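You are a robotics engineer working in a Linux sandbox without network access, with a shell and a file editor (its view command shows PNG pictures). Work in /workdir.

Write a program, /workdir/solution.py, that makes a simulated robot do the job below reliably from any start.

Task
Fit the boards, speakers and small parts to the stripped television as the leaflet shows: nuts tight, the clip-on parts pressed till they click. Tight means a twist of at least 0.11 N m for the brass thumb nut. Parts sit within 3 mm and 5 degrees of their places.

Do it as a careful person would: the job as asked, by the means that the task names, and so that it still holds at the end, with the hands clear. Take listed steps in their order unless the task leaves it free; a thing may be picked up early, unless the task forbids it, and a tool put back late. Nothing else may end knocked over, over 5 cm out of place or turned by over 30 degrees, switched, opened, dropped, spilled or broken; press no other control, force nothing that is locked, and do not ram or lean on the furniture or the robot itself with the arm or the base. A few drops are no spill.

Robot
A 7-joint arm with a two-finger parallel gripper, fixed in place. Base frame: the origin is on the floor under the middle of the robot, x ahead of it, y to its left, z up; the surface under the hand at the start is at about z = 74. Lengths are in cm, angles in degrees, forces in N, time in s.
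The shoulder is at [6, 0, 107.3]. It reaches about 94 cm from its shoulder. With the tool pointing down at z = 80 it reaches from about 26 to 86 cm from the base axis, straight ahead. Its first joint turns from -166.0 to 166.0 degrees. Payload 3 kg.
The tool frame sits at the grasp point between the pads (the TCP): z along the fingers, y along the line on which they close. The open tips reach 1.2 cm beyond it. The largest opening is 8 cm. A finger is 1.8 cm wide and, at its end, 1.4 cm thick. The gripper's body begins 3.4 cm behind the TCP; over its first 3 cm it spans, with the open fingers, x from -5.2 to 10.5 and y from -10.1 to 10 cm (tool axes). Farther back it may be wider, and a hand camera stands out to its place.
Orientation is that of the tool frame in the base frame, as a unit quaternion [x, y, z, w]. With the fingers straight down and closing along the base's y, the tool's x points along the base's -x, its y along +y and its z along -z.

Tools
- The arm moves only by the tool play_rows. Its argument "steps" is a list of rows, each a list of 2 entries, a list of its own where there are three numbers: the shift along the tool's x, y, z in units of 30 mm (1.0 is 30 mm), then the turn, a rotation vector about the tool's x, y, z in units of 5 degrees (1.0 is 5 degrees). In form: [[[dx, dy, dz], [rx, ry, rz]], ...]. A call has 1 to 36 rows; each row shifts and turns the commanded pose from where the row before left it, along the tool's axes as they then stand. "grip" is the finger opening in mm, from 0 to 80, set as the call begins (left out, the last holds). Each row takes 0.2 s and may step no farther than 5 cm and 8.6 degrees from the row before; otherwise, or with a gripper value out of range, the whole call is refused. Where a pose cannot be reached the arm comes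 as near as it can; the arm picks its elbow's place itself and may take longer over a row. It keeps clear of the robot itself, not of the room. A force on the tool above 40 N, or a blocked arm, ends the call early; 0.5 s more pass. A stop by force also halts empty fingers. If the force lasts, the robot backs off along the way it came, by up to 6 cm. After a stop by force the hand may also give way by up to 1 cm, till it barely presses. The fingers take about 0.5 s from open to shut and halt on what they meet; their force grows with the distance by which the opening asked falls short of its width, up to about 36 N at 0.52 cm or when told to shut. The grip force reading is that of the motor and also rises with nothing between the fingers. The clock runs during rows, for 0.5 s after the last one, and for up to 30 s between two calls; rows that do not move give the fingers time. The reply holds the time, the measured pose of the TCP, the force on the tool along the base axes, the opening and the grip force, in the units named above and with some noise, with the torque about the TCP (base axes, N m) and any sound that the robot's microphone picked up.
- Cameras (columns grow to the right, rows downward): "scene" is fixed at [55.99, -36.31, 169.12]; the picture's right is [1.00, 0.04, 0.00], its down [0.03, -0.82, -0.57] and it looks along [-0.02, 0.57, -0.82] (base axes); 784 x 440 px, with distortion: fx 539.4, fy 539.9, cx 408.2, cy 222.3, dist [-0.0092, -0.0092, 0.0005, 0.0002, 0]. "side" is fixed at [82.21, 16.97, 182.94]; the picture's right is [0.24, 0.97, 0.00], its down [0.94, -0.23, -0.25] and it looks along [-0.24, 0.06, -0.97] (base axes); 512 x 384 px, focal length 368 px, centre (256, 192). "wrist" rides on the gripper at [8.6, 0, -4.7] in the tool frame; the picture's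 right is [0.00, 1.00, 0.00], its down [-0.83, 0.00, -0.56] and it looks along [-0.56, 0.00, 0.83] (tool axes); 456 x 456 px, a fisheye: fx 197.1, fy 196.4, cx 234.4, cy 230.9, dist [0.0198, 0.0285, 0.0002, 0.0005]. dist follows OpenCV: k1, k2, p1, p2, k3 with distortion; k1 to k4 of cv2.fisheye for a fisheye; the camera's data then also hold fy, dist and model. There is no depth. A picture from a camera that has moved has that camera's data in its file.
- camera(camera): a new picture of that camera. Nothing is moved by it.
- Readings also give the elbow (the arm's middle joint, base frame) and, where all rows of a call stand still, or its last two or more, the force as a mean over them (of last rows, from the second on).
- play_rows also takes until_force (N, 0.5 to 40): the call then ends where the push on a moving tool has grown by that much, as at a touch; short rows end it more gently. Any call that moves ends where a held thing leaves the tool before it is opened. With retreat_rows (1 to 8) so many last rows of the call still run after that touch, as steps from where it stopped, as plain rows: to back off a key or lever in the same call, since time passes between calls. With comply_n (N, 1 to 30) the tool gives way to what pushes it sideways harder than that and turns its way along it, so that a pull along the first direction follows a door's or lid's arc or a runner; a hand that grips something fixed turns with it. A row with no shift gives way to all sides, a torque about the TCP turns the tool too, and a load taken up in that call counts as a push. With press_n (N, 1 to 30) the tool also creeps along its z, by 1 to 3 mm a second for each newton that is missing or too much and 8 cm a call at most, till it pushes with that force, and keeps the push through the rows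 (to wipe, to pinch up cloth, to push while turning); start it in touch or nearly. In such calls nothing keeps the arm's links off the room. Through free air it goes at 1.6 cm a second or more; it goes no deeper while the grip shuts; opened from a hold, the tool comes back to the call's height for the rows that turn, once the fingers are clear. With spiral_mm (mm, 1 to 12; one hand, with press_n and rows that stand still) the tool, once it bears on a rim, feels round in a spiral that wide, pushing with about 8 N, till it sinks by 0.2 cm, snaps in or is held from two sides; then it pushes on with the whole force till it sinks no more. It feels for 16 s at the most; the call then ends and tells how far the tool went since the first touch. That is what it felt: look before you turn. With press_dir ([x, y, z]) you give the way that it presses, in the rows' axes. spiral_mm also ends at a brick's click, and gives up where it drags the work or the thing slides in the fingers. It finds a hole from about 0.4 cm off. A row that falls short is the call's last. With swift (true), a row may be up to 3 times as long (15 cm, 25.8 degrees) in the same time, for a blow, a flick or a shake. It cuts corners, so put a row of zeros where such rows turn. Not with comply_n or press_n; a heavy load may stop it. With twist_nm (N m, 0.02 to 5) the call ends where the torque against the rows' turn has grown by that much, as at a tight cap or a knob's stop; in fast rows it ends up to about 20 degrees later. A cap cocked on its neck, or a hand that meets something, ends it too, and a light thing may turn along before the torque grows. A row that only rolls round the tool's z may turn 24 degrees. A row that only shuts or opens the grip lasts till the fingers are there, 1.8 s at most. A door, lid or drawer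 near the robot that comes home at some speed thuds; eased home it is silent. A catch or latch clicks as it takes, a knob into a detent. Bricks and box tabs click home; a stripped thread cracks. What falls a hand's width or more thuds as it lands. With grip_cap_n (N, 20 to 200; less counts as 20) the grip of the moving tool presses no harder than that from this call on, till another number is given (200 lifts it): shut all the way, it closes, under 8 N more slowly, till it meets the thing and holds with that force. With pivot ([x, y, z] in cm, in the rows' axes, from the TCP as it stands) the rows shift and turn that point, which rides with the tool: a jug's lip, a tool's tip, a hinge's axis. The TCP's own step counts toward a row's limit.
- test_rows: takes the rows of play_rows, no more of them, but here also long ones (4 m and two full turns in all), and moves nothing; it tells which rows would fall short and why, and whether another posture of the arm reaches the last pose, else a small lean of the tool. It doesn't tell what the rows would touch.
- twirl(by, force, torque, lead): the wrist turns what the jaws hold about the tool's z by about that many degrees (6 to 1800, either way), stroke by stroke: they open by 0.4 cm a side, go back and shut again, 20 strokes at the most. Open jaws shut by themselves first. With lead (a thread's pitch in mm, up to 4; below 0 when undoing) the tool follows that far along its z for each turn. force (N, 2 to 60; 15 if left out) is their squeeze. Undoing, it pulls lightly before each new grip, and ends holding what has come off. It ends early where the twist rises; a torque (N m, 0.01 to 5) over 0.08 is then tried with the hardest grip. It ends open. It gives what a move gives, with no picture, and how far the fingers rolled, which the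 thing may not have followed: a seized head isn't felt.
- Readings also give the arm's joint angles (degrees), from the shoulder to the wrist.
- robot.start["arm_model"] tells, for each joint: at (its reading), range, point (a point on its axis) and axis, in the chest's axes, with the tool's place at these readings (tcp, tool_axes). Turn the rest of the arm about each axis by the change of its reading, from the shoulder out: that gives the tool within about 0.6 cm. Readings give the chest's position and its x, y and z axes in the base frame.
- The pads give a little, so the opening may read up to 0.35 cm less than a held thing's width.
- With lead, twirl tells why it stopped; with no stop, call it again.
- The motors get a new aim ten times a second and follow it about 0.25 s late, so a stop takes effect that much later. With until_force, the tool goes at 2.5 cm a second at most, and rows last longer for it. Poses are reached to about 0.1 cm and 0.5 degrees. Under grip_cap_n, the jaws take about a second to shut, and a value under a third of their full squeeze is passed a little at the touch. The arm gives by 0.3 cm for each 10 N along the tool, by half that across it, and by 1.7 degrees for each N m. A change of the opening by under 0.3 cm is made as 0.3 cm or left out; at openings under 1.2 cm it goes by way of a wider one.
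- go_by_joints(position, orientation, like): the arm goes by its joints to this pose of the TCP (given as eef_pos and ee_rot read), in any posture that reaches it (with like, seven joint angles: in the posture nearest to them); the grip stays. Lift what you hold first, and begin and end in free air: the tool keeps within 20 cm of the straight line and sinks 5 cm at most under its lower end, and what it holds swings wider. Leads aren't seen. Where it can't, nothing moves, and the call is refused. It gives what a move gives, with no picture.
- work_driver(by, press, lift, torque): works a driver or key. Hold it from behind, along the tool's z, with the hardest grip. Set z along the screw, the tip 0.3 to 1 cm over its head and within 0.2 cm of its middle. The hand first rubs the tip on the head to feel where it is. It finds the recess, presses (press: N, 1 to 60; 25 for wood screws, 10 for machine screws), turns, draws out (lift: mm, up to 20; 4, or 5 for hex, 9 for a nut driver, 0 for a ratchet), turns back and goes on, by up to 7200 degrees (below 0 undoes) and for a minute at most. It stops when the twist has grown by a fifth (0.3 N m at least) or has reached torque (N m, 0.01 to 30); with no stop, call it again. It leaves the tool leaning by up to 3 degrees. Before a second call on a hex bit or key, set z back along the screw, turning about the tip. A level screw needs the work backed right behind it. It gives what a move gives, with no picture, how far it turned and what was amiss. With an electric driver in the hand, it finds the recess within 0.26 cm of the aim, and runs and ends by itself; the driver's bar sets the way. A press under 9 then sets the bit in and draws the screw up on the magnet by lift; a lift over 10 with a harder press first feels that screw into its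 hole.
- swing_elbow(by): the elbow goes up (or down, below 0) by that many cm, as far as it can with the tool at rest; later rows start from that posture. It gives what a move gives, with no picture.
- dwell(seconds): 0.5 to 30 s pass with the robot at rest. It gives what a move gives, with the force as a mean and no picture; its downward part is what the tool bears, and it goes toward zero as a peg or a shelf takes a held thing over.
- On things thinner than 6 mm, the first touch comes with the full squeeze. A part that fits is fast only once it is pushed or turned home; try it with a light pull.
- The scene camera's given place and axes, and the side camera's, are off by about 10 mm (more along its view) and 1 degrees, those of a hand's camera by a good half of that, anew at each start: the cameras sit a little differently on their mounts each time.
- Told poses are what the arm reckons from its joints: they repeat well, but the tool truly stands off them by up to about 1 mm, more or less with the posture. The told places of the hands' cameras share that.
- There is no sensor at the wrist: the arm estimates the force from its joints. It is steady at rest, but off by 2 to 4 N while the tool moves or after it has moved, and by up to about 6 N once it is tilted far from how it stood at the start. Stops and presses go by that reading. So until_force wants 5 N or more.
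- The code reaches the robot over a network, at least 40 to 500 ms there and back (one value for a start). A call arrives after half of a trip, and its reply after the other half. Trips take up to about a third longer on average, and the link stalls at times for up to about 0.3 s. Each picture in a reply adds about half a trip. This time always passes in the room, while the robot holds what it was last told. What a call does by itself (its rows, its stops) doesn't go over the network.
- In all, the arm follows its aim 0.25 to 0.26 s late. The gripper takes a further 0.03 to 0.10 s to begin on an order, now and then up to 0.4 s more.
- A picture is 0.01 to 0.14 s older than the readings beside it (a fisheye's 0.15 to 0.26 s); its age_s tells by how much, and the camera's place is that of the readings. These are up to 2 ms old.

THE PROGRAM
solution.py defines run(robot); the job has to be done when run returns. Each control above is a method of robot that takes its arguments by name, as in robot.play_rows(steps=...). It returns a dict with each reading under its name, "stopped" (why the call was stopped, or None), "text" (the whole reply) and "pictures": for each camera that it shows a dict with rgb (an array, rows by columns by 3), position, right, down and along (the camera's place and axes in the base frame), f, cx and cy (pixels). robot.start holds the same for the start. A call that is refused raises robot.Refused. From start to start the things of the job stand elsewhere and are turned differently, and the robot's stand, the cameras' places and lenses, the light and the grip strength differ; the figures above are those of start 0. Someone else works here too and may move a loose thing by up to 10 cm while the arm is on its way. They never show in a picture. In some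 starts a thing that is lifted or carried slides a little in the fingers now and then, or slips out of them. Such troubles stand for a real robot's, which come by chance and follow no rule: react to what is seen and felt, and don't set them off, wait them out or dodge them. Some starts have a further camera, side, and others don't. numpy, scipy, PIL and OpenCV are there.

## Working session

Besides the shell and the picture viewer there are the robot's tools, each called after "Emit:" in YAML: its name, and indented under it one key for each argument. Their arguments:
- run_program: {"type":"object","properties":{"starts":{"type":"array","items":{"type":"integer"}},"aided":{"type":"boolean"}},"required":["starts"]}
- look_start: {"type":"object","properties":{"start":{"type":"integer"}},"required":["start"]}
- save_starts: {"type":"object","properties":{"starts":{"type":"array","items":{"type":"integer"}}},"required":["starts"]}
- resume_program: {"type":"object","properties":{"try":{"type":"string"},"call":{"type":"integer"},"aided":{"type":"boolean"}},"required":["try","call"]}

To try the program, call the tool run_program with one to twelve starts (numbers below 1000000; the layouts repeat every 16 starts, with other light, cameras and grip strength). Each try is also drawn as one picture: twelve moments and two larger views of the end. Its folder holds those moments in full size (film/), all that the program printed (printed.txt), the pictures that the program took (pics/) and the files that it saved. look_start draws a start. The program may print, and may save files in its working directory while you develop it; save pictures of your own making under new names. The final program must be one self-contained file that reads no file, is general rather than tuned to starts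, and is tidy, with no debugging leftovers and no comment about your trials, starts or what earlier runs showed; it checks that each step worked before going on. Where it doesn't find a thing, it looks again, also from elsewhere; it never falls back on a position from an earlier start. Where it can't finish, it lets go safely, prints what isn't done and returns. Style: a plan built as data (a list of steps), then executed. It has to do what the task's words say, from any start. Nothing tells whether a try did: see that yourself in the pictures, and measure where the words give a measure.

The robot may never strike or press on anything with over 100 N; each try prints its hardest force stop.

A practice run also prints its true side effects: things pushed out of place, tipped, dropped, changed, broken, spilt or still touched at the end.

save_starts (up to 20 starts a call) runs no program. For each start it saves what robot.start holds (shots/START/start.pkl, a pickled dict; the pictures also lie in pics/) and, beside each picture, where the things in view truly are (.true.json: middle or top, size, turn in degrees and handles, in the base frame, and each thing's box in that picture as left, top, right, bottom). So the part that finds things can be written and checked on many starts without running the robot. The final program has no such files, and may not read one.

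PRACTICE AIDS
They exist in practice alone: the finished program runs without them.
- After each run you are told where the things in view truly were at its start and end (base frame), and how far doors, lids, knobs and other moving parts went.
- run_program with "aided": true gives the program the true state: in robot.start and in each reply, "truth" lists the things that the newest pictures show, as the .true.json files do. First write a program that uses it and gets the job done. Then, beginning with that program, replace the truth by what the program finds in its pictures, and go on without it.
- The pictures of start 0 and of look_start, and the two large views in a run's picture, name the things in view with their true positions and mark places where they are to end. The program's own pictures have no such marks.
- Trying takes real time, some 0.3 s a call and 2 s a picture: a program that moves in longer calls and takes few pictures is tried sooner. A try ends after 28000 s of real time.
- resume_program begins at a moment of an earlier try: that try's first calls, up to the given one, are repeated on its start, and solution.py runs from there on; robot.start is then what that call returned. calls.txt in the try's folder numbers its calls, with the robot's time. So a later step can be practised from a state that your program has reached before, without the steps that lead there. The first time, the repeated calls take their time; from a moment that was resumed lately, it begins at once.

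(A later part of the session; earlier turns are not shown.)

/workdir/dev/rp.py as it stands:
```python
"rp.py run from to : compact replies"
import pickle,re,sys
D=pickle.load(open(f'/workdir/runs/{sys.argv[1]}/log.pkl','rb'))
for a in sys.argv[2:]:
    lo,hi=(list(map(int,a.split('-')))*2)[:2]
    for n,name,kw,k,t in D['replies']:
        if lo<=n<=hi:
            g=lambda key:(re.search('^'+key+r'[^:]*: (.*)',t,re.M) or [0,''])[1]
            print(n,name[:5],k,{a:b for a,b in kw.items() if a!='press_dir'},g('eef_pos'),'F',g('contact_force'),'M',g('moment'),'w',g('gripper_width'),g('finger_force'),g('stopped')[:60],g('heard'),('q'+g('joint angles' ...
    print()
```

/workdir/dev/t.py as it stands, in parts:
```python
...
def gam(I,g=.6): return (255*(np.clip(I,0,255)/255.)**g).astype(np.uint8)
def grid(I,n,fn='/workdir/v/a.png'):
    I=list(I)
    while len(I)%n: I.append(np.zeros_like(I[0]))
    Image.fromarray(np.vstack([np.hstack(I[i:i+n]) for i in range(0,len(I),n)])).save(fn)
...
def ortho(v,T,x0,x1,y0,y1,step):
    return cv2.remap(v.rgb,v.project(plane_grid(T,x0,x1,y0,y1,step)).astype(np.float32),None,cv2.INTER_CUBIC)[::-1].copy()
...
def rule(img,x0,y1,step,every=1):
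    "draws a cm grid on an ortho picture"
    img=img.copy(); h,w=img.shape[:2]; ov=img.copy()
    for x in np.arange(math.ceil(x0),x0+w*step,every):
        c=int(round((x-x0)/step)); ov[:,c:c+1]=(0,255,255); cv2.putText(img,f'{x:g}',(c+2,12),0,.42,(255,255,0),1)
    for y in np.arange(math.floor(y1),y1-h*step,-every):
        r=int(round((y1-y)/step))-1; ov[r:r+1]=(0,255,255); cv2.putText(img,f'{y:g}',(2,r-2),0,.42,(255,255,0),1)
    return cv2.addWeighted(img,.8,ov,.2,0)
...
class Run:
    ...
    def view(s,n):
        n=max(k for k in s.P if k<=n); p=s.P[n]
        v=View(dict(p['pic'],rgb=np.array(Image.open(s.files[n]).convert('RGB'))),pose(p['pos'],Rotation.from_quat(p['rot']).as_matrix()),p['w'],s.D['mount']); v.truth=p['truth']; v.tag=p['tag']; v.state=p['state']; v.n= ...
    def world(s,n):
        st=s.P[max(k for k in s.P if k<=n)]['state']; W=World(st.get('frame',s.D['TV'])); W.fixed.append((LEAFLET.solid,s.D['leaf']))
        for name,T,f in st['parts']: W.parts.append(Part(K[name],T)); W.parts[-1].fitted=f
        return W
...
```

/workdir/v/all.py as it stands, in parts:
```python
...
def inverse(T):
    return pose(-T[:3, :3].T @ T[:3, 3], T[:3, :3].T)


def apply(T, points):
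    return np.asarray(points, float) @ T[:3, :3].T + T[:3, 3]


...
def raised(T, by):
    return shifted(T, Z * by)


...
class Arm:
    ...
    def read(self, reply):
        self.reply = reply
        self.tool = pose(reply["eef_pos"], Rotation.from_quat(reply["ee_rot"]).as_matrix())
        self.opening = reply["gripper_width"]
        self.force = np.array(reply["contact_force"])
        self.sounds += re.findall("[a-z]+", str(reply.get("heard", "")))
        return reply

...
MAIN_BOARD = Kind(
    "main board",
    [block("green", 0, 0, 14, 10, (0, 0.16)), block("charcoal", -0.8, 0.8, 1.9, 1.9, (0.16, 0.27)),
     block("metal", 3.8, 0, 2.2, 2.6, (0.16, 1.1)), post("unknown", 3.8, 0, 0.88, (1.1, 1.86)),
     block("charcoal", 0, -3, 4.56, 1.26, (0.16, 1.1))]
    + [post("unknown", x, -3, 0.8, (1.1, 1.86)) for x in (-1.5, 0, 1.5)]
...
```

```bash
cd /workdir; python dev/lg.py 017_start3 5 8 | cut -c1-230
```

```text
# 017_start3
179 341 == 5 thumb nut 441
185 352 identify thumb nut .90/0.44/0.22 t1/0 e[-.1 .1 .1]
187 357 pick axY o2.8 G[0 0 1.6] sl0 tilt1 c0.04 share .44 moved [.01 .01 .]
191 363 shut 1.49 for 1.62 [.05 .01 -.02 .2 0 .1] 33.2
194 369 hover held .41 [-.01 .12 -.01 -.2 -.2 -.] wide .43 [-.1 .05 -.3] t1/1 e[-.1 .1 -.]
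194 369 tv .47 [-.01 .01 .01] [-.02 .02 -.]
197 372 over [0 .02 .91] .54
198 374 down [0 -.04 .4] F[1. 0 1.] w1.46 stop 6
199 374 start [.04 -.17 1.99] q7 3.6 hd -135 Mz .13 F[1. 0 1.] w1.46 stop 6 (78.9, -122.0)
201 376 first [.09 -.07 1.96] q7 87.9 hd 128 Mz .13 F[-1. -3. 6.] w1.42 (78.8, 150.0)
204 382 back [-.04 -.01 1.97] q7 -161.4 hd 47 Mz .01 F[0 -1. 1.] w2.21
207 389 stroke [.12 -.04 1.93] q7 41.1 hd -179 Mz .01 F[0 0 1.] w1.42 stop 11 TW (78.8, -67.0)
210 394 back [.02 -.07 1.95] q7 -166.5 hd 52 Mz -.07 F[1. 1. 1.] w2.21
212 397 stroke [.05 -.05 1.95] q7 -119.4 hd 1 Mz -.05 F[0 -1. 2.] w1.42 stop 3 TW
215 401 back [0 -.07 1.96] q7 -185.0 hd 72 Mz .0 F[0 0 1.] w2.21
217 406 stroke [.05 -.04 1.91] q7 70.7 hd 146 Mz .0 F[3. 2. 2.] w1.49
220 412 back [.01 .04 1.98] q7 -161.9 hd 47 Mz -.05 F[0 1. .] w2.21
222 418 stroke [.01 .01 2.03] q7 71.7 hd 145 Mz .02 F[0 0 3.] w1.51
225 423 back [-.08 .04 2.02] q7 -161.4 hd 47 Mz -.08 F[0 1. 2.] w2.21
227 429 stroke [-.01 0 1.97] q7 60.9 hd 158 Mz .04 F[1. 0 .] w1.42 stop 12 TW
230 435 back [.01 .03 2.01] q7 -164.3 hd 50 Mz .0 F[0 1. 1.] w2.21
232 440 stroke [-.04 .03 1.94] q7 71.9 hd 145 Mz -.08 F[-4. 0 1.] w1.49
235 446 back [.07 -.07 2.1] q7 -162.6 hd 47 Mz .04 F[0 0 1.] w2.3
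238 451 stroke [.02 -.01 1.99] q7 -14.8 hd -117 Mz .08 F[-1. 0 1.] w1.51 stop 8 TW (78.6, 110.0)
241 456 back [-.1 .08 1.97] q7 -172.7 hd 59 Mz .13 F[0 0 1.] w2.21
243 457 shut [-.02 .04 1.96] q7 -172.7 hd 59 Mz .15 F[3. 0 1.] w1.49 (78.6, 110.0)
245 462 slow0.1 [-.02 .04 1.96] q7 -145.2 hd 29 Mz .13 F[1. 1. 1.] w1.49 (78.6, 81.0)
247 467 slow0.15 [-.01 .03 1.95] q7 -117.8 hd -1 Mz -.02 F[0 0 2.] w1.49 (78.5, 51.0)
249 472 slow0.2 [-.02 .02 1.94] q7 -90.6 hd -32 Mz .13 F[0 1. 1.] w1.49 (78.5, 21.0)
250 474 open [-.02 .02 1.95] q7 -90.6 hd -32 Mz .15 F[0 1. 1.] w2.28
252 479 twirl [-.03 .1 1.95] q7 -63.8 hd -61 Mz -.07 F[0 0 1.] w2.52 {'fingers rolled': 30.0, 'strokes': 1} (78.5, -9.0)
253 481 open [-.1 0 1.3] []
258 488 tv .49 [-.15 .12 -.02] [-.19 -.01 .2]
258 488 check .41 [.01 -.03 .11 -.3 .2 -.2] t0/0 e[-.1 .1 .1] []
258 488 == 6 thumb nut 764
264 501 identify thumb nut 1.01/0.48/0.30 t1/0 e[-.1 0 .]
266 507 pick axY o2.8 G[0 0 1.9] sl0 tilt1 c0.15 share .45 moved [.01 -.02 -.]
270 513 shut 1.44 for 1.62 [.08 .01 .05 0 -.1 -.3] 33.1
273 519 hover held .43 [-.02 .05 -.03 .1 .4 -.] wide .44 [-.06 -.01 .7] t1/1 e[-.1 .1 .]
273 519 tv .60 [.01 -.02 -.] [-.17 .01 .1]
276 521 over [-.01 .02 .81] .54
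277 523 down [0 -.02 .39] F[0 0 1.] w1.42 stop 5
278 523 start [-.1 -.07 2.23] q7 30.5 hd 180 Mz .14 F[0 0 1.] w1.42 stop 5 (78.9, -25.0)
280 525 first [0 .09 2.22] q7 91.7 hd 110 Mz .14 F[1. 3. 5.] w1.42 (78.9, -94.0)
283 531 back [-.01 -.03 2.] q7 -160.7 hd 32 Mz .04 F[0 -1. 1.] w2.21
286 537 stroke [.09 -.09 1.96] q7 73.2 hd 131 Mz .04 F[3. -2. 2.] w1.44 (78.8, 18.0)
289 542 back [.06 .01 2.] q7 -162.8 hd 35 Mz .02 F[-1. 1. 1.] w2.23
291 547 stroke [.01 .03 1.94] q7 72.7 hd 132 Mz -.04 F[0 -1. 3.] w1.44
294 553 back [.04 -.05 2.05] q7 -162.5 hd 34 Mz -.06 F[0 0 1.] w2.23
296 558 stroke [.01 -.05 2.01] q7 -2.5 hd -143 Mz -.01 F[0 1. 2.] w1.44 stop 9 TW
299 562 back [-.08 -.03 2.04] q7 -172.0 hd 44 Mz .05 F[1. 0 2.] w2.23
301 569 stroke [.03 -.02 1.97] q7 71.9 hd 132 Mz .03 F[2. 1. 3.] w1.44
304 574 back [-.01 -.03 1.99] q7 -162.4 hd 34 Mz -.04 F[1. 1. .] w2.23
306 581 stroke [.01 .01 1.94] q7 72.7 hd 131 Mz -.01 F[2. 2. 2.] w1.44
309 586 back [-.01 .02 2.01] q7 -162.4 hd 34 Mz .07 F[-1. 0 1.] w2.23
311 592 stroke [.01 0 1.97] q7 72.5 hd 131 Mz .09 F[-1. 0 4.] w1.44
314 597 back [-.02 -.02 1.97] q7 -162.6 hd 34 Mz -.01 F[-2. 0 1.] w2.23
317 603 stroke [.03 .01 1.91] q7 72.3 hd 131 Mz .03 F[0 0 2.] w1.44 (78.5, -69.0)
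320 608 back [-.05 .1 1.96] q7 -161.5 hd 34 Mz .08 F[0 0 1.] w2.23
323 614 stroke [.01 .02 1.94] q7 72.5 hd 132 Mz -.07 F[3. -1. 1.] w1.44 (78.5, 22.0)
326 619 back [.03 .06 1.96] q7 -162.9 hd 35 Mz .12 F[0 1. 1.] w2.23
329 624 stroke [.05 0 1.99] q7 72.7 hd 131 Mz .14 F[-1. 1. 4.] w1.49 (78.4, -55.0)
332 630 back [-.08 .05 1.98] q7 -162.2 hd 34 Mz .01 F[0 1. 1.] w2.21
335 633 stroke [-.06 .05 2.] q7 -132.7 hd 2 Mz .18 F[-1. 1. 2.] w1.49 stop 3 TW (78.4, -55.0)
338 636 back [-.06 .05 2.] q7 -185.7 hd 59 Mz .16 F[0 0 .] w2.28
340 638 shut [.01 .05 2.] q7 -185.6 hd 59 Mz .1 F[-3. -1. 1.] w1.39 (78.4, -55.0)
342 639 slow0.1 [.02 .06 2.] q7 -184.8 hd 58 Mz -.23 F[-1. 0 .] w1.39 stop 2 TW (78.4, -55.0)
344 640 slow0.15 [.02 .06 2.] q7 -184.0 hd 57 Mz .05 F[-1. 0 .] w1.39 stop 3 TW (78.4, -55.0)
346 644 slow0.2 [.02 .06 2.] q7 -174.5 hd 47 Mz .01 F[-1. 0 1.] w1.39 stop 9 TW (78.4, -63.0)
347 645 open [.02 .06 2.] q7 -174.5 hd 47 Mz .05 F[-1. 0 1.] w2.21
348 647 open [-.8 .3 .7] []
353 655 tv .48 [-.11 .07 .03] [-.29 -.06 .3]
353 655 check .36 [.02 0 .02 -.4 -1.1 -.2] t1/0 e[-.2 0 .1] []
353 655 == 7 thumb nut 1160
359 672 identify thumb nut .76/0.47/0.17 t1/0 e[-.1 .1 .]
361 679 pick axY o2.8 G[0 0 1.6] sl0 tilt1 c0.01 share .46 moved [.03 .01 .]
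365 684 shut 1.51 for 1.62 [0 -.02 0 0 .2 .2] 32.8
368 689 hover held .39 [-.01 .04 -.03 0 .3 .] wide .39 [-.02 -.02 .7] t0/1 e[-.1 .1 .]
368 689 tv .50 [.03 .03 .01] [-.29 -.02 .3]
371 692 over [.01 -.04 .8] .54
372 693 down [-.02 -.07 .43] F[0 1. 2.] w1.51 stop 4
373 693 start [-.03 -.11 1.97] q7 40.5 hd -180 Mz .02 F[0 1. 2.] w1.51 stop 4 (78.9, .0)
375 695 first [.02 -.02 1.95] q7 92.3 hd 120 Mz .1 F[-1. 3. 6.] w1.51 (78.9, -60.0)
378 701 back [-.06 0 1.93] q7 -154.2 hd 43 Mz .02 F[0 1. 1.] w2.21
381 706 stroke [.1 -.08 1.85] q7 68.1 hd 148 Mz .01 F[3. -1. 1.] w1.44 (78.8, 37.0)
384 712 back [-.03 -.02 2.] q7 -157.9 hd 47 Mz .05 F[-1. 1. .] w2.21
386 716 stroke [.04 -.05 1.92] q7 68.0 hd 149 Mz .03 F[3. 0 3.] w1.49
389 721 back [-.04 .03 2.03] q7 -157.2 hd 47 Mz .01 F[0 0 1.] w2.28
391 726 stroke [-.01 -.01 1.98] q7 67.9 hd 149 Mz .15 F[-1. 1. 3.] w1.51
394 731 back [-.04 0 1.99] q7 -157.2 hd 47 Mz .09 F[0 0 .] w2.21
396 736 stroke [-.01 -.01 1.93] q7 67.9 hd 149 Mz .05 F[-1. 0 3.] w1.42
399 741 back [-.03 -.04 2.01] q7 -157.3 hd 47 Mz .12 F[0 0 1.] w2.21
401 746 stroke [-.01 -.02 1.94] q7 67.6 hd 149 Mz .02 F[0 1. 5.] w1.44
404 751 back [.06 -.05 2.08] q7 -157.4 hd 47 Mz -.02 F[0 1. .] w2.23
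406 756 stroke [-.02 0 2.] q7 68.2 hd 149 Mz -.06 F[0 1. 4.] w1.49
409 761 back [.01 -.03 2.05] q7 -157.9 hd 47 Mz .04 F[0 0 .] w2.21
412 765 stroke [.03 -.02 2.02] q7 67.8 hd 149 Mz .06 F[-1. 2. 4.] w1.46 (78.5, -67.0)
415 771 back [.01 -.03 1.92] q7 -157.5 hd 47 Mz .11 F[-1. 1. 1.] w2.26
418 775 stroke [.04 -.05 1.89] q7 67.8 hd 149 Mz .15 F[0 0 .] w1.42 (78.5, 36.0)
421 781 back [-.06 -.02 1.91] q7 -157.7 hd 47 Mz -.05 F[-1. 1. 1.] w2.21
424 785 stroke [-.05 0 1.84] q7 67.7 hd 150 Mz .18 F[-1. 1. .] w1.44 (78.4, -49.0)
427 791 back [.01 .01 1.99] q7 -156.8 hd 47 Mz -.02 F[0 0 .] w2.23
430 795 stroke [.01 -.04 1.99] q7 67.7 hd 150 Mz .04 F[1. 0 4.] w1.39 (78.4, -51.0)
433 801 back [-.09 -.04 2.02] q7 -158.5 hd 48 Mz .04 F[-1. 1. .] w2.28
436 805 stroke [.01 -.03 1.97] q7 67.7 hd 150 Mz .09 F[0 1. 2.] w1.39 (78.4, -51.0)
439 811 back [-.02 .01 2.02] q7 -157.6 hd 47 Mz .11 F[0 1. 1.] w2.28
441 812 shut [-.01 .01 2.02] q7 -157.7 hd 48 Mz .11 F[0 2. 1.] w1.46 (78.4, -51.0)
443 813 slow0.1 [-.01 .01 2.02] q7 -157.6 hd 47 Mz -.06 F[-1. 1. .] w1.46 stop 2 TW (78.4, -51.0)
445 814 slow0.15 [-.01 .01 2.02] q7 -157.2 hd 47 Mz -.03 F[0 1. .] w1.46 stop 2 TW (78.4, -51.0)
447 815 slow0.2 [-.01 .01 2.02] q7 -156.9 hd 47 Mz .04 F[0 0 1.] w1.46 stop 2 TW (78.4, -52.0)
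448 817 open [-.01 .01 2.02] q7 -156.9 hd 47 Mz .05 F[0 0 .] w2.28
449 818 open [.1 .9 .5] []
454 826 tv .53 [-.15 .06 .01] [-.43 -.09 .3]
454 826 check .41 [.01 -.01 -.01 .2 0 -.2] t0/0 e[-.1 .1 .1] []
454 826 == 8 thumb nut 1574
460 841 identify thumb nut 1.06/0.48/0.26 t0/0 e[-.1 .1 .]
462 847 pick axY o2.8 G[-.1 0 1.9] sl0 tilt0 c0.11 share .45 moved [-.03 -.01 .01]
466 852 shut 1.44 for 1.62 [.05 -.04 .01 .1 .5 .2] 33.4
469 859 hover held .45 [.01 .06 .02 -.1 -.5 -.] wide .45 [-.01 .04 -.7] t1/1 e[-.2 .1 .]
469 859 tv .62 [-.04 .06 .] [-.5 -.05 .2]
472 862 over [.04 -.05 .86] .54
473 864 down [-.02 -.07 .4] F[0 0 1.] w1.42 stop 5
474 864 start [.13 -.13 2.34] q7 -87.8 hd -45 Mz .27 F[0 0 1.] w1.42 stop 5 (78.9, -155.0)
476 867 first [.16 -.14 2.29] q7 76.1 hd 127 Mz .14 F[-2. -3. 6.] w1.42 (78.8, 16.0)
479 873 back [0 .03 1.95] q7 -157.1 hd 33 Mz .12 F[0 2. 2.] w2.21
482 876 stroke [.01 -.01 1.95] q7 -123.1 hd -5 Mz .09 F[-2. 2. 1.] w1.42 stop 3 TW (78.8, -27.0)
485 880 back [-.02 .02 1.97] q7 -184.3 hd 62 Mz .15 F[0 1. 1.] w2.21
487 884 stroke [.08 -.03 1.93] q7 66.1 hd 137 Mz .07 F[2. 1. 1.] w1.51
490 890 back [-.01 .03 1.99] q7 -157.8 hd 33 Mz .0 F[-1. 1. 1.] w2.21
492 893 stroke [.03 .03 1.99] q7 -108.4 hd -22 Mz .19 F[0 0 1.] w1.42 stop 4 TW
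495 896 back [-.02 -.06 1.99] q7 -182.2 hd 60 Mz .1 F[-1. 1. .] w2.21
497 899 stroke [-.01 -.02 2.] q7 -172.5 hd 49 Mz .11 F[-1. 1. 2.] w1.44 stop 2 TW
500 902 back [-.03 .02 2.01] q7 -188.6 hd 67 Mz .02 F[-1. 0 1.] w2.21
502 904 stroke [.03 .03 2.01] q7 -183.4 hd 61 Mz .05 F[-2. 2. 2.] w1.49 stop 2 TW
505 907 back [.01 -.07 1.98] q7 -189.5 hd 68 Mz .09 F[-1. 1. 1.] w2.28
507 913 stroke [.07 -.01 1.93] q7 65.6 hd 138 Mz .04 F[1. 3. 2.] w1.51
510 918 back [-.06 .03 1.98] q7 -158.6 hd 34 Mz .12 F[0 0 1.] w2.21
513 923 stroke [.02 0 1.95] q7 68.1 hd 135 Mz .17 F[2. 2. 3.] w1.42 (78.6, 156.0)
516 928 back [-.04 .01 1.96] q7 -157.8 hd 33 Mz .0 F[0 0 .] w2.21
519 930 stroke [-.04 .02 1.95] q7 -147.4 hd 22 Mz .09 F[-2. 0 2.] w1.46 stop 2 TW (78.6, 144.0)
522 934 back [.05 0 1.97] q7 -186.5 hd 65 Mz .1 F[-1. 0 .] w2.28
524 935 shut [.03 .02 1.97] q7 -186.5 hd 65 Mz .12 F[-2. 1. .] w1.49 (78.6, 143.0)
526 938 slow0.1 [.03 .02 1.97] q7 -177.4 hd 54 Mz .19 F[-1. 0 2.] w1.49 stop 8 TW (78.6, 133.0)
528 942 slow0.15 [.03 .02 1.97] q7 -150.3 hd 24 Mz .06 F[0 1. 2.] w1.46 (78.6, 103.0)
530 949 slow0.2 [.03 .02 1.96] q7 -123.1 hd -6 Mz .03 F[0 1. .] w1.46 (78.6, 72.0)
531 950 open [.04 .02 1.96] q7 -123.1 hd -6 Mz .04 F[0 1. .] w2.28
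532 952 open [-1. .2 .3] []
537 961 tv .56 [-.08 .08 -.01] [-.61 -.06 .2]
537 961 check .40 [-.02 .01 .19 .6 .9 -.2] t1/0 e[-.1 .1 .1] []
```

```bash
cd /workdir; export OMP_NUM_THREADS=1 OPENBLAS_NUM_THREADS=1; ls runs/017_start3 | head; cat > /tmp/a.py <<'E'
exec(open('/workdir/dev/t.py').read())
R=Run('017_start3')
ns=[n for n in R.P if R.P[n]['tag']==4]
print(ns)
W=R.world(185); b=[p for p in W.parts if p.kind is MAIN_BOARD][0]
I=[]
for n in ns[-2:]+[257,258]:
    v=R.view(n); print(n, apply(inverse(b.T),v.eye).round(1))
    I.append(rule(gam(ortho(v,raised(b.T,.16),-8,8,-6,6,.03)),-8,6,.03,2))
grid(I,2)
E
python /tmp/a.py
```

```text
calls.txt
dev.txt
film
film.png
log.pkl
pics
printed.txt
solution.py
[153, 155, 157, 159, 167, 177, 179]
177 [13.4 -2.5 15.3]
179 [ -8.9 -10.4  15.3]
257 [ 0.3  3.7 11. ]
258 [-13.3   0.3   9.5]
```

View /workdir/v/a.png

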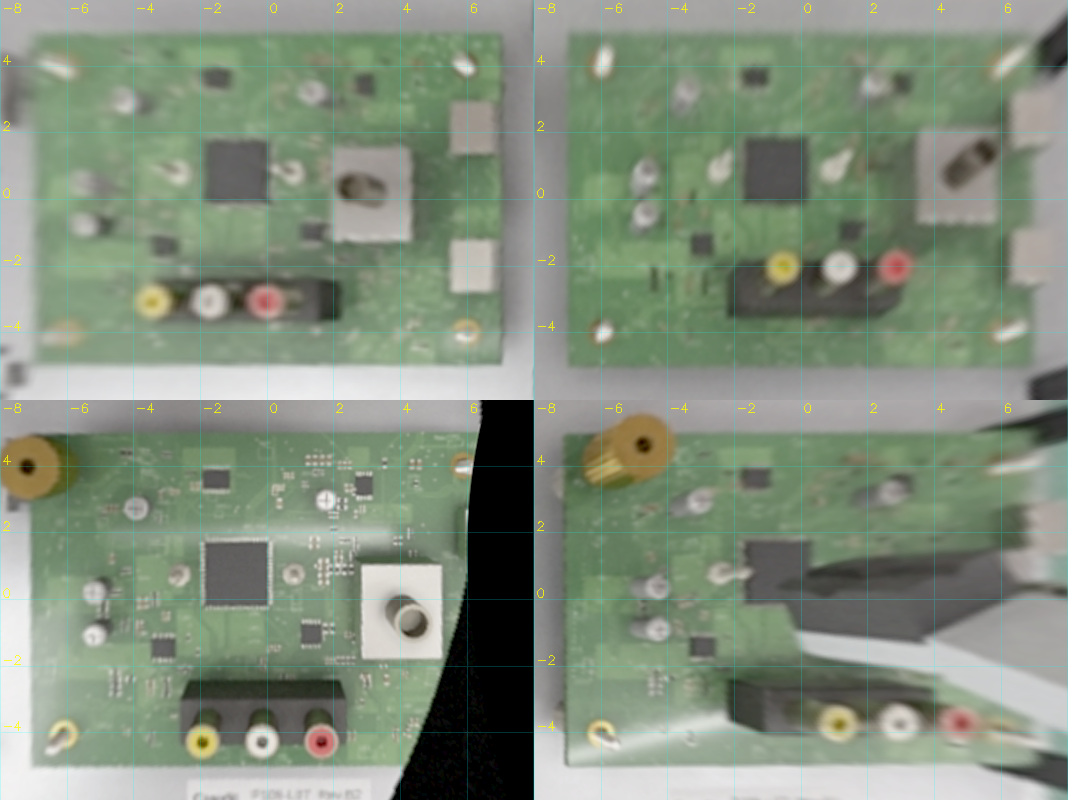

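```bash
cd /workdir; python dev/lg.py 017_start1 5 10 '(start|first|shut \[|slow0.2|twirl|tv|check|FAIL|trouble)' | cut -c1-200; python dev/rp.py 017_start1 222-236 | cut -c1-170
```

```text
# 017_start1
208 409 == 5 thumb nut 491
223 436 tv .54 [0 .01 -.01] [-.01 0 .]
228 440 start [.05 -.08 1.94] q7 -35.2 hd -135 Mz .1 F[-2. 1. 1.] w1.5 stop 5 (78.9, 83.0)
230 444 first [.07 -.06 1.92] q7 81.0 hd 89 Mz .18 F[-6. 2. 6.] w1.5 (78.8, -53.0)
272 520 shut [.01 -.02 2.] q7 -178.6 hd 27 Mz .01 F[-2. -1. -1.] w0.0 (78.8, 110.0)
278 539 slow0.2 [0 -.05 1.97] q7 -97.8 hd -63 Mz .04 F[-1. -3. -1.] w0.0 (78.8, 110.0)
281 543 twirl [0 -.06 1.97] q7 -97.8 hd -63 Mz .03 F[-1. -3. -.] w0.0 the jaws are shut, and hold nothing {'fingers rolled': .0, 'strokes': 0} (78.8, 110.0)
287 553 tv .06 [.45 .11 .47] [-.55 .65 -6.]
287 553 check .08 [.04 -.04 .11 -3.8 -.4 .] t4/0 e[-3.9 0 -.2] []
287 553 == 6 thumb nut 673
302 582 tv .29 [3.24 -.1 .09] [.54 2.06 4.3]
307 588 start [-.02 -.07 2.32] q7 -10.1 hd -176 Mz .11 F[-2. -2. -.] w1.4 stop 9 (79.0, -18.0)
309 591 first [.04 -.12 2.28] q7 85.0 hd 74 Mz .08 F[-5. -3. 8.] w1.4 (79.0, -128.0)
345 657 shut [-.02 -.11 2.02] q7 -175.0 hd 10 Mz -.09 F[-2. -1. 1.] w0.0 (77.1, -178.0)
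351 668 slow0.2 [0 -.15 2.07] q7 -116.0 hd -56 Mz .09 F[-1. -1. -1.] w0.0 (77.1, -178.0)
358 680 tv .17 [-.3 -.61 -.25] [1.13 1.81 4.1]
358 680 check .09 [-.11 -.03 -.03 -2.3 5. -4.2] t6/90 e[1.6 2.8 1.4] []
358 680 == 7 thumb nut 847
383 733 tv .56 [.54 -.38 .02] [1. 2.73 2.5]
388 738 start [-.05 0 2.03] q7 -29.9 hd 178 Mz .2 F[-4. -3. 1.] w1.5 stop 5 (78.9, 38.0)
390 740 first [.1 .08 2.01] q7 90.6 hd 48 Mz .13 F[-2. -1. 6.] w1.5 (78.8, -93.0)
456 858 shut [-.01 .01 2.] q7 -158.5 hd -29 Mz -.04 F[-2. -2. .] w1.45 (78.4, -19.0)
462 863 slow0.2 [-.02 .03 2.01] q7 -146.3 hd -42 Mz .02 F[-2. -2. -.] w1.38 stop 3 TW (78.4, -18.0)
469 874 tv .51 [-.08 .04 -.] [.97 2.66 2.4]
469 874 check .41 [.03 .01 -.03 -.6 -1.3 -2.4] t1/0 e[0 0 .1] []
469 874 == 8 thumb nut 1211
484 904 tv .61 [-.03 0 .04] [.97 2.66 2.3]
489 908 start [-.48 -.02 2.19] q7 -39.3 hd -180 Mz .21 F[-1. -1. .] w1.5 stop 5 (78.9, -133.0)
491 911 first [-.05 .11 2.18] q7 88.6 hd 41 Mz .11 F[10 0 5.] w1.5 (78.8, 88.0)
551 1014 shut [-.01 -.01 2.] q7 -170.2 hd -23 Mz .02 F[-1. 0 -.] w1.45 (78.4, -151.0)
557 1021 slow0.2 [-.02 -.01 2.] q7 -148.7 hd -48 Mz .11 F[-1. -2. 1.] w1.38 stop 3 TW (78.4, -159.0)
564 1034 tv .55 [-.09 .02 -.03] [.96 2.6 2.2]
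564 1034 check .44 [-.01 -.02 -.01 -1. -.4 -2.2] t1/0 e[-.1 0 .1] []
564 1034 == 10 heat sink 1573
579 1062 tv .55 [-.01 .02 -.] [.94 2.61 2.1]
593 1086 tv .57 [.04 -.02 .04] [.96 2.64 2.1]
593 1086 check .62 [-.03 0 .06 -.4 .2 .4] t0/0 e[-.1 0 .1] ['snap']
222 play_ 20 {} [65.68, -0.94, 81.23] F [-2.1, -2.2, 0.3] M [0.3, -0.23, 0.16] w 1.5 39.0   
224 play_ 1 {} [65.7, -1.04, 80.86] F [-1.6, -2.7, 1.5] M [0.34, -0.04, 0.06] w 1.5 39.0   
225 play_ 1 {} [65.69, -1.04, 80.39] F [-1.3, -1.0, 0.1] M [0.06, -0.14, 0.18] w 1.5 38.7   
226 play_ 1 {} [65.7, -1.02, 80.21] F [-2.4, -1.1, 0.7] M [0.07, -0.37, 0.11] w 1.5 39.0   
227 play_ 10 {'until_force': 6} [65.69, -1.07, 79.73] F [-1.6, 0.7, 0.8] M [0.04, -0.03, 0.1] w 1.5 39.1 the force on the tool changed by as much as was asked; the c  
229 play_ 12 {'press_n': 6} [65.71, -1.05, 79.71] F [-5.6, 2.5, 6.3] M [-0.1, -0.28, 0.18] w 1.5 38.8   
231 play_ 4 {'grip': 22.5} [65.7, -1.05, 79.71] F [-3.2, 1.3, 0.5] M [-0.13, -0.32, 0.15] w 2.3 0.0   
232 play_ 13 {} [65.76, -1.01, 79.55] F [-1.4, 1.2, 3.3] M [0.07, -0.18, 0.02] w 2.28 0.1   
233 play_ 1 {} [65.65, -1.04, 79.68] F [-1.4, -3.5, 0.7] M [0.34, -0.1, -0.11] w 2.3 0.0   
234 play_ 4 {'grip': 0.0} [65.6, -1.03, 79.65] F [-2.5, -3.2, 1.2] M [0.47, -0.23, -0.02] w 0.0 30.3   
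235 play_ 12 {'twist_nm': 0.15} [65.57, -0.99, 79.59] F [-4.1, 0.3, 1.6] M [0.06, -0.45, -0.05] w 0.0 30.6   
```

```bash
cd /workdir; python dev/lg.py 017_start5 0 20 '(hover|down|spiral|press|rest|open|thumb|check|FAIL|trouble|blocked)' | cut -c1-170
```

```text
# 017_start5
35 61 == 0 nylon spacer 127
49 117 trouble the arm did not get where it was sent (stop 12: the held thing left the tool; the commanded pose is now the measured one) .0
74 174 set down -.03 [1.2 1.1 3.4]
75 176 open [2.1 .7 2.] []
91 207 hover held .15 [.01 .01 .02 0 .6 -.] wide .43 [-.13 -.12 .7] t1/179 e[0 0 -.3]
95 216 down [-.02 -.01 -.06] F[0 0 1.] w1.05 stop 22
96 217 rest [-.02 0 -.06] F[0 0 1.] w1.05
97 219 open [-.1 0 1.] []
102 227 check .33 [.04 .02 .06 0 .8 -.] t1/180 e[0 -.1 .1] []
102 227 == 1 nylon spacer 306
117 260 hover held .07 [-.01 -.03 -.02 0 .3 .] wide .13 [-.01 -.26 3.7] t1/2 e[0 0 -.2]
121 265 down [-.05 -.01 2.] F[1. 0 1.] w1.07 stop 5
122 271 spiral [-.21 .1 .14] F[2. 1. 1.] w1.07 stop 10 SANK {went [-.16, .1, -1.86], }
123 272 rest [-.21 .1 .14] F[2. 1. 1.] w1.07
124 274 open [1.2 1.7 1.1] []
129 282 check .35 [-.09 -.05 .06 .1 .8 -.1] t1/0 e[.1 0 .1] []
129 282 == 9 socket plate 380
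144 315 hover held .85 [-.01 -.09 -.04 0 .4 -.1] wide .87 [-.01 -.07 .2] t0
148 322 down [.02 .02 .09] F[1. 0 2.] w0.36 stop 19
149 325 press 10 [.02 .04 .07] F[0 -1. 9.] w0.36
150 328 press 15 [.04 .04 .06] F[-2. -2. 15.] w0.36
151 330 press 20 [.03 .07 -.04] F[-6. -3. 19.] w0.36 {'heard': 'snap'}
152 332 rest [.03 .08 -.04] F[-6. -3. 19.] w0.36
153 334 open [.9 1.2 1.8] ['snap']
158 342 check .69 [-.08 -.01 -.09 1.1 .7 -.5] t1 ['snap']
158 342 == 11 mains inlet 457
173 382 set down .05 [-.4 1.3 1.9]
174 384 open [-.4 1.2 1.2] ['snap']
190 417 hover held .52 [-.02 .05 0 .3 .3 -.2] wide .52 [-.04 .01 .2] t1/1 e[-.1 0 -.]
194 422 down [-.05 -.01 .14] F[1. 0 2.] w1.72 stop 9
195 425 press 10 [-.02 .04 .12] F[0 -2. 10.] w1.72
196 428 press 15 [-.03 .04 .11] F[0 -2. 16.] w1.72
197 430 press 20 [-.04 .07 .11] F[-1. -4. 20.] w1.72
198 433 press 25 [-.03 .08 .11] F[-2. -6. 25.] w1.72
199 436 press 30 [.01 .04 -.] F[-4. -8. 31.] w1.72 {'heard': 'snap'}
200 437 rest [.01 .05 -.] F[-4. -8. 31.] w1.72
201 439 open [1.6 .6 1.1] ['snap']
206 448 check .31 [.04 -.11 .09 -2. .8 1.2] t2/0 e[0 -.2 .1] ['snap']
206 448 == 12 supply board 601
212 460 FAIL Trouble('there is no way to take the supply board')
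213 462 == 13 timing board 618
228 492 hover held .65 [-.01 .04 -.01 -.3 .4 .3] wide .65 [-.01 -.01 .5] t1/0 e[0 0 -.]
232 498 down [.07 .05 .03] F[1. 0 1.] w0.78 stop 9
233 500 press 10 [.07 .05 .02] F[-3. -4. 11.] w0.78
234 503 press 15 [.08 .06 .02] F[-4. -3. 14.] w0.78
235 504 rest [.08 .06 .02] F[-4. -3. 14.] w0.78
236 506 open [1. .9 .2] []
244 517 thumb 12 [-.01 .04 .91] F[-3. -1. 11.] w0.0
245 520 thumb 20 [0 .04 .91] F[-7. -4. 21.] w0.0
246 522 thumb 28 [.02 .05 .9] F[-10 -7. 29.] w0.0
247 522 FAIL Traceback (most recent call last):
self.thumb(part)
File "solution.py", line 1595, in thumb
arm.press(force)
File "solution.py", line 279, in press
return self.play([STILL] * 10, press_n=force, press_dir=(-self.tool[2, :3]).tolist(), **options)
248 523 == 14 tin shield 711
263 552 hover held .47 [.05 .05 -.06 .1 -.4 -.2] wide .47 [.06 -.07 -.4] t0/0 e[0 0 .]
267 559 down [.04 .04 .48] F[0 0 1.] w4.71 stop 15
268 566 spiral [.05 .03 .14] F[2. -1. 1.] w4.71 stop 10 SANK {went [.01, -.01, -.32], }
269 568 press 10 [.05 .03 .13] F[-1. -4. 10.] w4.71
270 571 press 15 [.06 .03 .12] F[-3. -6. 16.] w4.71
271 574 press 20 [.07 .04 .11] F[-4. -7. 20.] w4.71
272 576 press 25 [.08 .05 .1] F[-6. -9. 26.] w4.71
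273 579 press 30 [.08 .04 .03] F[-9. -11. 32.] w4.71 {'heard': 'snap'}
274 580 rest [.09 .05 .03] F[-9. -10 31.] w4.71
275 583 open [1.9 -.3 .3] ['snap']
280 591 check .46 [0 -.07 .06 -.6 0 -.1] t1/0 e[.1 -.1 .1] ['snap']
280 591 == 15 speaker 811
295 622 hover held .63 [-.02 .04 -.01 .1 .5 .1] wide .63 [-.02 -.01 .5] t1/0 e[0 -.1 -.]
299 629 down [.02 .03 .14] F[1. 0 1.] w2.57 stop 17
300 632 press 10 [.03 .05 .1] F[-1. -3. 9.] w2.57
301 634 press 15 [.04 .06 .09] F[-2. -4. 14.] w2.57
302 637 press 20 [.04 .09 .06] F[-1. -6. 20.] w2.57
303 639 press 25 [.01 .05 -.04] F[-4. -7. 24.] w2.57 {'heard': 'snap'}
304 640 rest [.01 .06 -.04] F[-3. -7. 24.] w2.57
305 643 open [1.3 -.5 .4] ['snap']
310 651 check .59 [.05 .01 0 .1 0 .1] t0/0 e[.1 -.1 -.] ['snap']
310 651 == 16 speaker 888
325 683 hover held .60 [.04 .05 .02 .1 .5 -.] wide .60 [.04 .02 .5] t1/0 e[0 0 -.1]
329 690 down [-.01 .06 .13] F[2. 1. 1.] w2.57 stop 17
330 693 press 10 [.01 .07 .09] F[-2. -2. 9.] w2.57
331 696 press 15 [0 .09 .07] F[-4. -3. 14.] w2.57
332 698 press 20 [-.01 .05 -.05] F[-8. -5. 21.] w2.57 {'heard': 'snap'}
333 699 rest [0 .06 -.05] F[-8. -5. 22.] w2.57
334 702 open [1.2 .3 .2] ['snap']
339 710 check .62 [0 .01 -.01 .2 -.2 -.1] t0/0 e[.1 -.1 -.] ['snap']
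339 710 == 17 cable saddle 963
354 742 set down .12 [1.5 -.3 1.3]
355 744 open [1.3 -.2 1.1] ['snap']
372 786 set down -.08 [-.5 .1 2.8]
373 788 open [-.4 .5 1.9] ['snap']
389 821 hover held .42 [-.04 -.03 -.08 .2 1.5 -.1] wide .50 [-.12 -.03 2.] t1
393 826 down [-.08 -.01 .43] F[0 0 1.] w2.15 stop 6
394 834 spiral [-.18 -.1 .17] F[2. 1. 1.] w2.15 stop 10 SANK {went [-.09, -.08, -.25], }
395 837 press 10 [-.15 -.06 .13] F[0 -2. 10.] w2.15
396 839 press 15 [-.17 -.06 .02] F[-2. -2. 16.] w2.15 {'heard': 'snap'}
397 840 rest [-.17 -.06 .02] F[-2. -1. 16.] w2.15
398 843 open [.7 .2 -.3] ['snap']
403 851 check .42 [.05 -.04 -.02 1.3 -.6 .9] t1 ['snap']
403 851 == 18 cable saddle 1202
409 867 FAIL Trouble('there is no way to take the cable saddle')
410 871 == 19 key block 1228
425 904 hover held .52 [.04 .05 -.05 -.2 0 -.2] wide .56 [.12 -.14 1.7] t0
429 910 down [.02 -.02 .15] F[0 1. -1.] w1.51 stop 11 {'heard': 'snap', }
430 911 rest [.02 -.02 .15] F[0 0 -2.] w1.51
431 912 open [0 .1 -.2] ['snap']
436 920 check .62 [-.01 .01 .1 1.4 -.4 -.8] t1 ['snap']
```

```bash
cd /workdir; python dev/lg.py '017_start9' 0 20 '(hover|down|spiral|snap.,? ?}|pop|thumb|check|FAIL|trouble|blocked)' | cut -c1-170
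```

```text
# 017_start9
35 59 == 0 nylon spacer 114
69 152 FAIL Trouble('there is no way to take the nylon spacer')
70 157 == 1 nylon spacer 197
85 184 hover held .11 [0 -.03 -.01 .1 0 -.] wide .22 [.11 -.3 11.5] t0/0 e[.1 -.1 -.1]
89 189 down [-.01 .01 2.18] F[0 0 .] w1.04 stop 4
90 193 spiral [0 -.48 1.53] F[0 -1. -.] w1.04 stop 10 SANK {went [.0, -.51, -.62], }
97 204 check .08 [.05 .03 .18 1.8 -1.9 .1] t3/0 e[-.4 .6 .2] []
97 204 == 9 socket plate 253
112 237 hover held .09 [-.01 -.06 -.03 -.2 -.2 .6] wide .80 [-.03 -.14 -1.6] t1
116 242 down [.04 .04 1.68] F[1. -1. .] w0.36 stop 7
117 248 spiral [.13 .14 .94] F[0 -1. -2.] w0.36 stop 10 SANK {went [.07, .07, -.69], }
132 275 thumb 12 [.02 .01 .1] F[-1. -2. 13.] w0.0
133 278 thumb 20 [.04 .01 .08] F[-4. -3. 22.] w0.0
134 281 thumb 28 [.07 -.01 .07] F[-6. -5. 28.] w0.0
135 281 FAIL Traceback (most recent call last):
self.thumb(part)
File "solution.py", line 1595, in thumb
136 282 == 11 mains inlet 382
153 332 set down -.11 [-1.2 -2.1 -.1]
170 365 hover held .53 [-.02 -.05 -.05 0 .3 .1] wide .53 [-.03 -.05 .3] t0/2 e[.1 -.1 .1]
174 370 down [-.02 -.02 .65] F[0 -2. -3.] w2.72 stop 6
175 376 spiral [.05 -.03 .12] F[-2. -2. -.] w2.72 stop 10 SANK {went [.06, -.05, .04], }
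179 387 press 25 [.04 .02 -.04] F[-4. -7. 25.] w2.72 {'heard': 'snap'}
186 398 check .44 [-.01 -.01 -.02 -.1 .2 -.] t0/0 e[0 -.1 .1] ['snap']
186 398 == 12 supply board 526
200 430 trouble the arm did not get where it was sent (stop 31: the held thing left the tool; the commanded pose is now the measured one) .0
215 455 hover held .43 [.05 .09 -.01 -.6 .4 -.2] wide .42 [.05 -.01 .4] t1/1 e[.1 -.2 -.]
219 461 down [.01 0 .19] F[0 0 -1.] w2.72 stop 11
222 469 press 20 [0 -.01 .05] F[-5. -8. 21.] w2.72 {'heard': 'snap'}
229 480 check .37 [.09 .02 -.01 0 .2 -.2] t0/0 e[0 -.2 -.1] ['snap']
229 480 == 13 timing board 633
244 510 hover held .62 [.01 .1 -.06 -.4 -.9 -.2] wide .62 [.03 -.08 -1.3] t1/1 e[0 -.2 .1]
248 515 down [.06 .01 .12] F[0 -1. -1.] w0.76 stop 9
260 534 thumb 12 [.02 .01 .91] F[-4. -5. 12.] w0.0
261 537 thumb 20 [.02 .02 .91] F[-5. -8. 20.] w0.0
262 540 thumb 28 [.05 .02 .89] F[-8. -10 29.] w0.0
263 540 FAIL Traceback (most recent call last):
self.thumb(part)
File "solution.py", line 1595, in thumb
264 541 == 14 tin shield 724
279 572 hover held .43 [.03 .12 -.02 .4 .3 -.3] wide .43 [.05 -.02 .2] t1/1 e[0 -.1 .1]
283 579 down [-.02 0 .16] F[0 -1. -2.] w4.72 stop 16
287 589 press 25 [.06 .02 .02] F[-5. -7. 24.] w4.72 {'heard': 'snap'}
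294 600 check .46 [0 -.03 0 -.6 .1 .1] t1/0 e[0 -.1 .1] ['snap']
294 600 == 15 speaker 797
309 631 hover held .61 [-.01 .1 -.08 -.3 .1 -.3] wide .61 [-.01 -.08 .1] t1/1 e[0 -.2 .]
313 638 down [.02 .02 .12] F[0 -1. -2.] w2.56 stop 18
317 649 press 25 [.01 .04 -.03] F[-5. -9. 24.] w2.56 {'heard': 'snap'}
324 660 check .65 [.03 0 -.08 -.2 0 -.] t0/0 e[.1 -.1 -.] ['snap']
324 660 == 16 speaker 879
340 697 hover held .54 [-.1 -.11 -.03 -.1 .1 -.3] wide .53 [-.1 -.04 -.] t0/0 e[0 -.2 -.]
344 704 down [.04 0 .05] F[1. 0 .] w2.56 stop 19
347 712 press 20 [.03 .02 -.07] F[-5. -4. 21.] w2.56 {'heard': 'snap'}
354 723 check .62 [.01 .01 -.03 .6 0 .1] t1/0 e[0 -.2 .] ['snap']
354 723 == 17 cable saddle 952
370 762 set down -.21 [.8 -.6 -.5]
387 792 hover held .51 [.02 -.07 -.05 .3 2.5 .] wide .52 [.1 -.09 2.4] t3
391 797 down [.02 0 .06] F[-1. -2. 1.] w2.12 stop 8
392 800 press 10 [.02 -.02 -.09] F[-3. -4. 11.] w2.12 {'heard': 'snap'}
399 811 check .38 [.02 .08 -.17 2.7 -.8 1.] t3 ['snap']
399 811 == 18 cable saddle 1083
414 848 set down -.09 [.9 -.1 -1.8]
431 889 set down -.17 [-.7 -.7 -.9]
448 918 hover held .29 [-.02 -.03 -.05 0 -4.2 .1] wide .42 [.15 -.25 .1] t5
452 923 down [-.02 .01 .33] F[1. -2. -1.] w2.14 stop 6
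453 929 spiral [-.04 -.09 .13] F[0 -1. -2.] w2.14 stop 10 SANK {went [.0, -.08, .03], }
468 956 thumb 12 [.06 .01 -.02] F[-1. -3. 11.] w0.0
469 959 thumb 20 [.12 .03 -.12] F[-2. -6. 20.] w0.0 {'heard': 'snap'}
474 967 check .42 [-.03 .02 -.12 2.1 .4 -.] t2 ['snap']
474 967 == 19 key block 1358
489 1000 hover held .52 [.12 .13 0 0 .4 -.3] wide .54 [.17 -.05 .4] t1
493 1005 down [.03 -.07 .61] F[0 -2. -2.] w1.5 stop 5
494 1007 spiral [.02 -.05 .06] F[-1. -1. -1.] w1.5 stop 8 SANK {went [-.03, .0, -.09], 'heard': 'snap', }
501 1018 check .59 [0 .01 .02 -.1 .3 -.] t0 ['snap']
```

```bash
cd /workdir; python dev/lg.py '017_start12' 0 20 '(hover|down|spiral|snap.,? ?}|pop|thumb|check|FAIL|trouble|blocked)' | cut -c1-170
```

```text
# 017_start12
35 66 == 0 nylon spacer 125
50 123 hover held .38 [-.04 -.06 -.1 0 -.5 .] wide .42 [-.16 -.05 -.] t0/1 e[.1 .1 .1]
54 132 down [.03 .01 -.05] F[-1. -1. 1.] w1.12 stop 21
61 144 check .39 [.03 .02 -.05 -.4 -.2 .] t0/0 e[.1 0 .] []
61 144 == 1 nylon spacer 196
76 179 hover held .29 [0 -.03 0 0 -.1 .] wide .12 [-.02 -.23 .2] t0/1 e[0 0 .1]
80 188 down [.06 .03 .01] F[-1. -2. 1.] w1.04 stop 22
87 200 check .42 [.02 .07 -.03 -.1 .5 .1] t1/0 e[.1 0 .1] []
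87 200 == 9 socket plate 260
112 255 hover held .79 [-.03 -.04 .03 .2 -.5 -.1] wide .80 [-.08 .06 -.8] t0
116 263 down [.06 .05 .04] F[0 -2. 2.] w0.36 stop 19
119 272 press 20 [.06 .06 -.09] F[-9. -4. 19.] w0.36 {'heard': 'snap'}
126 284 check .69 [-.05 .02 .02 .3 1.1 -.2] t1 ['snap']
126 284 == 11 mains inlet 373
141 324 set down -.07 [-.9 1.3 4.6]
158 364 hover held .40 [-.02 -.11 -.06 .2 .3 -.2] wide .40 [-.03 -.05 .3] t0/1 e[.2 -.1 .1]
162 370 down [.04 -.02 .69] F[0 -2. 1.] w1.73 stop 5
163 376 spiral [.1 -.03 .19] F[-1. -1. .] w1.73 stop 10 SANK {went [.07, .04, .05], }
167 387 press 25 [.11 0 .03] F[-7. -9. 23.] w1.73 {'heard': 'snap'}
174 399 check .37 [-.01 -.03 -.04 -1.2 .4 2.1] t1/0 e[.1 .1 .1] ['snap']
174 399 == 12 supply board 515
189 438 hover held .44 [.1 -.11 .03 0 .3 -.] wide .44 [.11 .03 .2] t0/0 e[.2 0 .]
193 444 down [.01 .03 .19] F[0 -2. 1.] w2.77 stop 11
196 453 press 20 [.02 .01 .08] F[-3. -6. 19.] w2.77 {'heard': 'snap'}
203 465 check .38 [.06 .01 .05 0 -.2 -.2] t0/0 e[.1 0 .] ['snap']
203 465 == 13 timing board 608
219 498 hover held .63 [-.05 -.11 -.05 0 -1.6 .4] wide .64 [-.07 -.04 -2.3] t2/0 e[.1 0 .1]
223 504 down [-.04 -.03 .65] F[0 -2. -.] w0.79 stop 4
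224 516 spiral [.05 .09 -.] F[0 -2. 1.] w0.79 stop 10 SANK {went [.01, .06, -.03], }
236 536 thumb 12 [.03 .01 .95] F[0 -5. 12.] w0.0
237 539 thumb 20 [.04 .02 .95] F[-3. -8. 20.] w0.0
238 542 thumb 28 [.05 .03 .94] F[-6. -10 28.] w0.0
239 542 FAIL Traceback (most recent call last):
self.thumb(part)
File "solution.py", line 1595, in thumb
240 544 == 14 tin shield 737
255 578 hover held .47 [0 -.09 -.01 .2 -.1 -.1] wide .47 [0 -.01 -.1] t0/1 e[.1 0 .1]
259 586 down [.03 -.02 .13] F[-1. -1. 2.] w4.75 stop 17
263 597 press 25 [.04 .03 -.03] F[-7. -6. 25.] w4.75 {'heard': 'snap'}
270 609 check .47 [0 0 -.02 -.6 .2 -.1] t1/0 e[.1 0 .1] ['snap']
270 609 == 15 speaker 819
285 641 hover held .62 [.05 -.13 .03 .2 .4 .3] wide .62 [.05 .03 .4] t0/0 e[.1 0 .]
289 649 down [.07 .05 .08] F[0 -2. 1.] w2.56 stop 19
292 657 press 20 [.02 .03 -.08] F[-3. -4. 18.] w2.59 {'heard': 'snap'}
299 669 check .63 [.09 .03 -.08 .2 -.2 .] t0/0 e[.1 0 -.] ['snap']
299 669 == 16 speaker 894
314 707 hover held .56 [.13 -.07 .02 -.3 0 .1] wide .57 [.15 .02 .1] t0/0 e[.1 0 .]
318 716 down [-.01 .03 .09] F[0 -1. .] w2.56 stop 17
322 727 press 25 [-.01 .05 -.07] F[-7. -3. 23.] w2.56 {'heard': 'snap'}
329 739 check .60 [.01 .01 -.11 -.4 -.4 -.] t1/0 e[.1 0 -.] ['snap']
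329 739 == 17 cable saddle 982
362 819 set down .01 [-1. -.5 1.1]
379 852 set down -.06 [-.6 -1.6 2.]
396 889 set down -.07 [.2 -.6 1.7]
413 928 set down -.01 [-.6 -1.9 1.2]
430 962 set down -.03 [-.8 -1.5 1.]
432 966 FAIL Trouble('the cable saddle could not be fitted')
433 967 == 18 cable saddle 1295
448 1000 set down -.04 [0 -1.8 .5]
465 1036 set down -.01 [-1.1 -1.7 1.]
482 1074 set down -.06 [-.8 -1.5 1.7]
499 1108 set down -.17 [.2 -1.4 -.2]
516 1147 set down -.13 [.4 -.9 1.9]
533 1185 set down -.08 [-.2 -.9 1.1]
535 1188 FAIL Trouble('the cable saddle could not be fitted')
536 1189 == 19 key block 1614
552 1221 hover held .51 [.06 -.11 -.03 .3 -.8 -.6] wide .56 [.24 -.16 1.7] t1
556 1228 down [-.03 .05 .11] F[0 -1. 1.] w1.51 stop 11
557 1231 press 10 [-.05 .06 -.] F[-3. -4. 10.] w1.51 {'heard': 'snap'}
564 1243 check .64 [.01 .02 0 .1 0 -.9] t0 ['snap']
```

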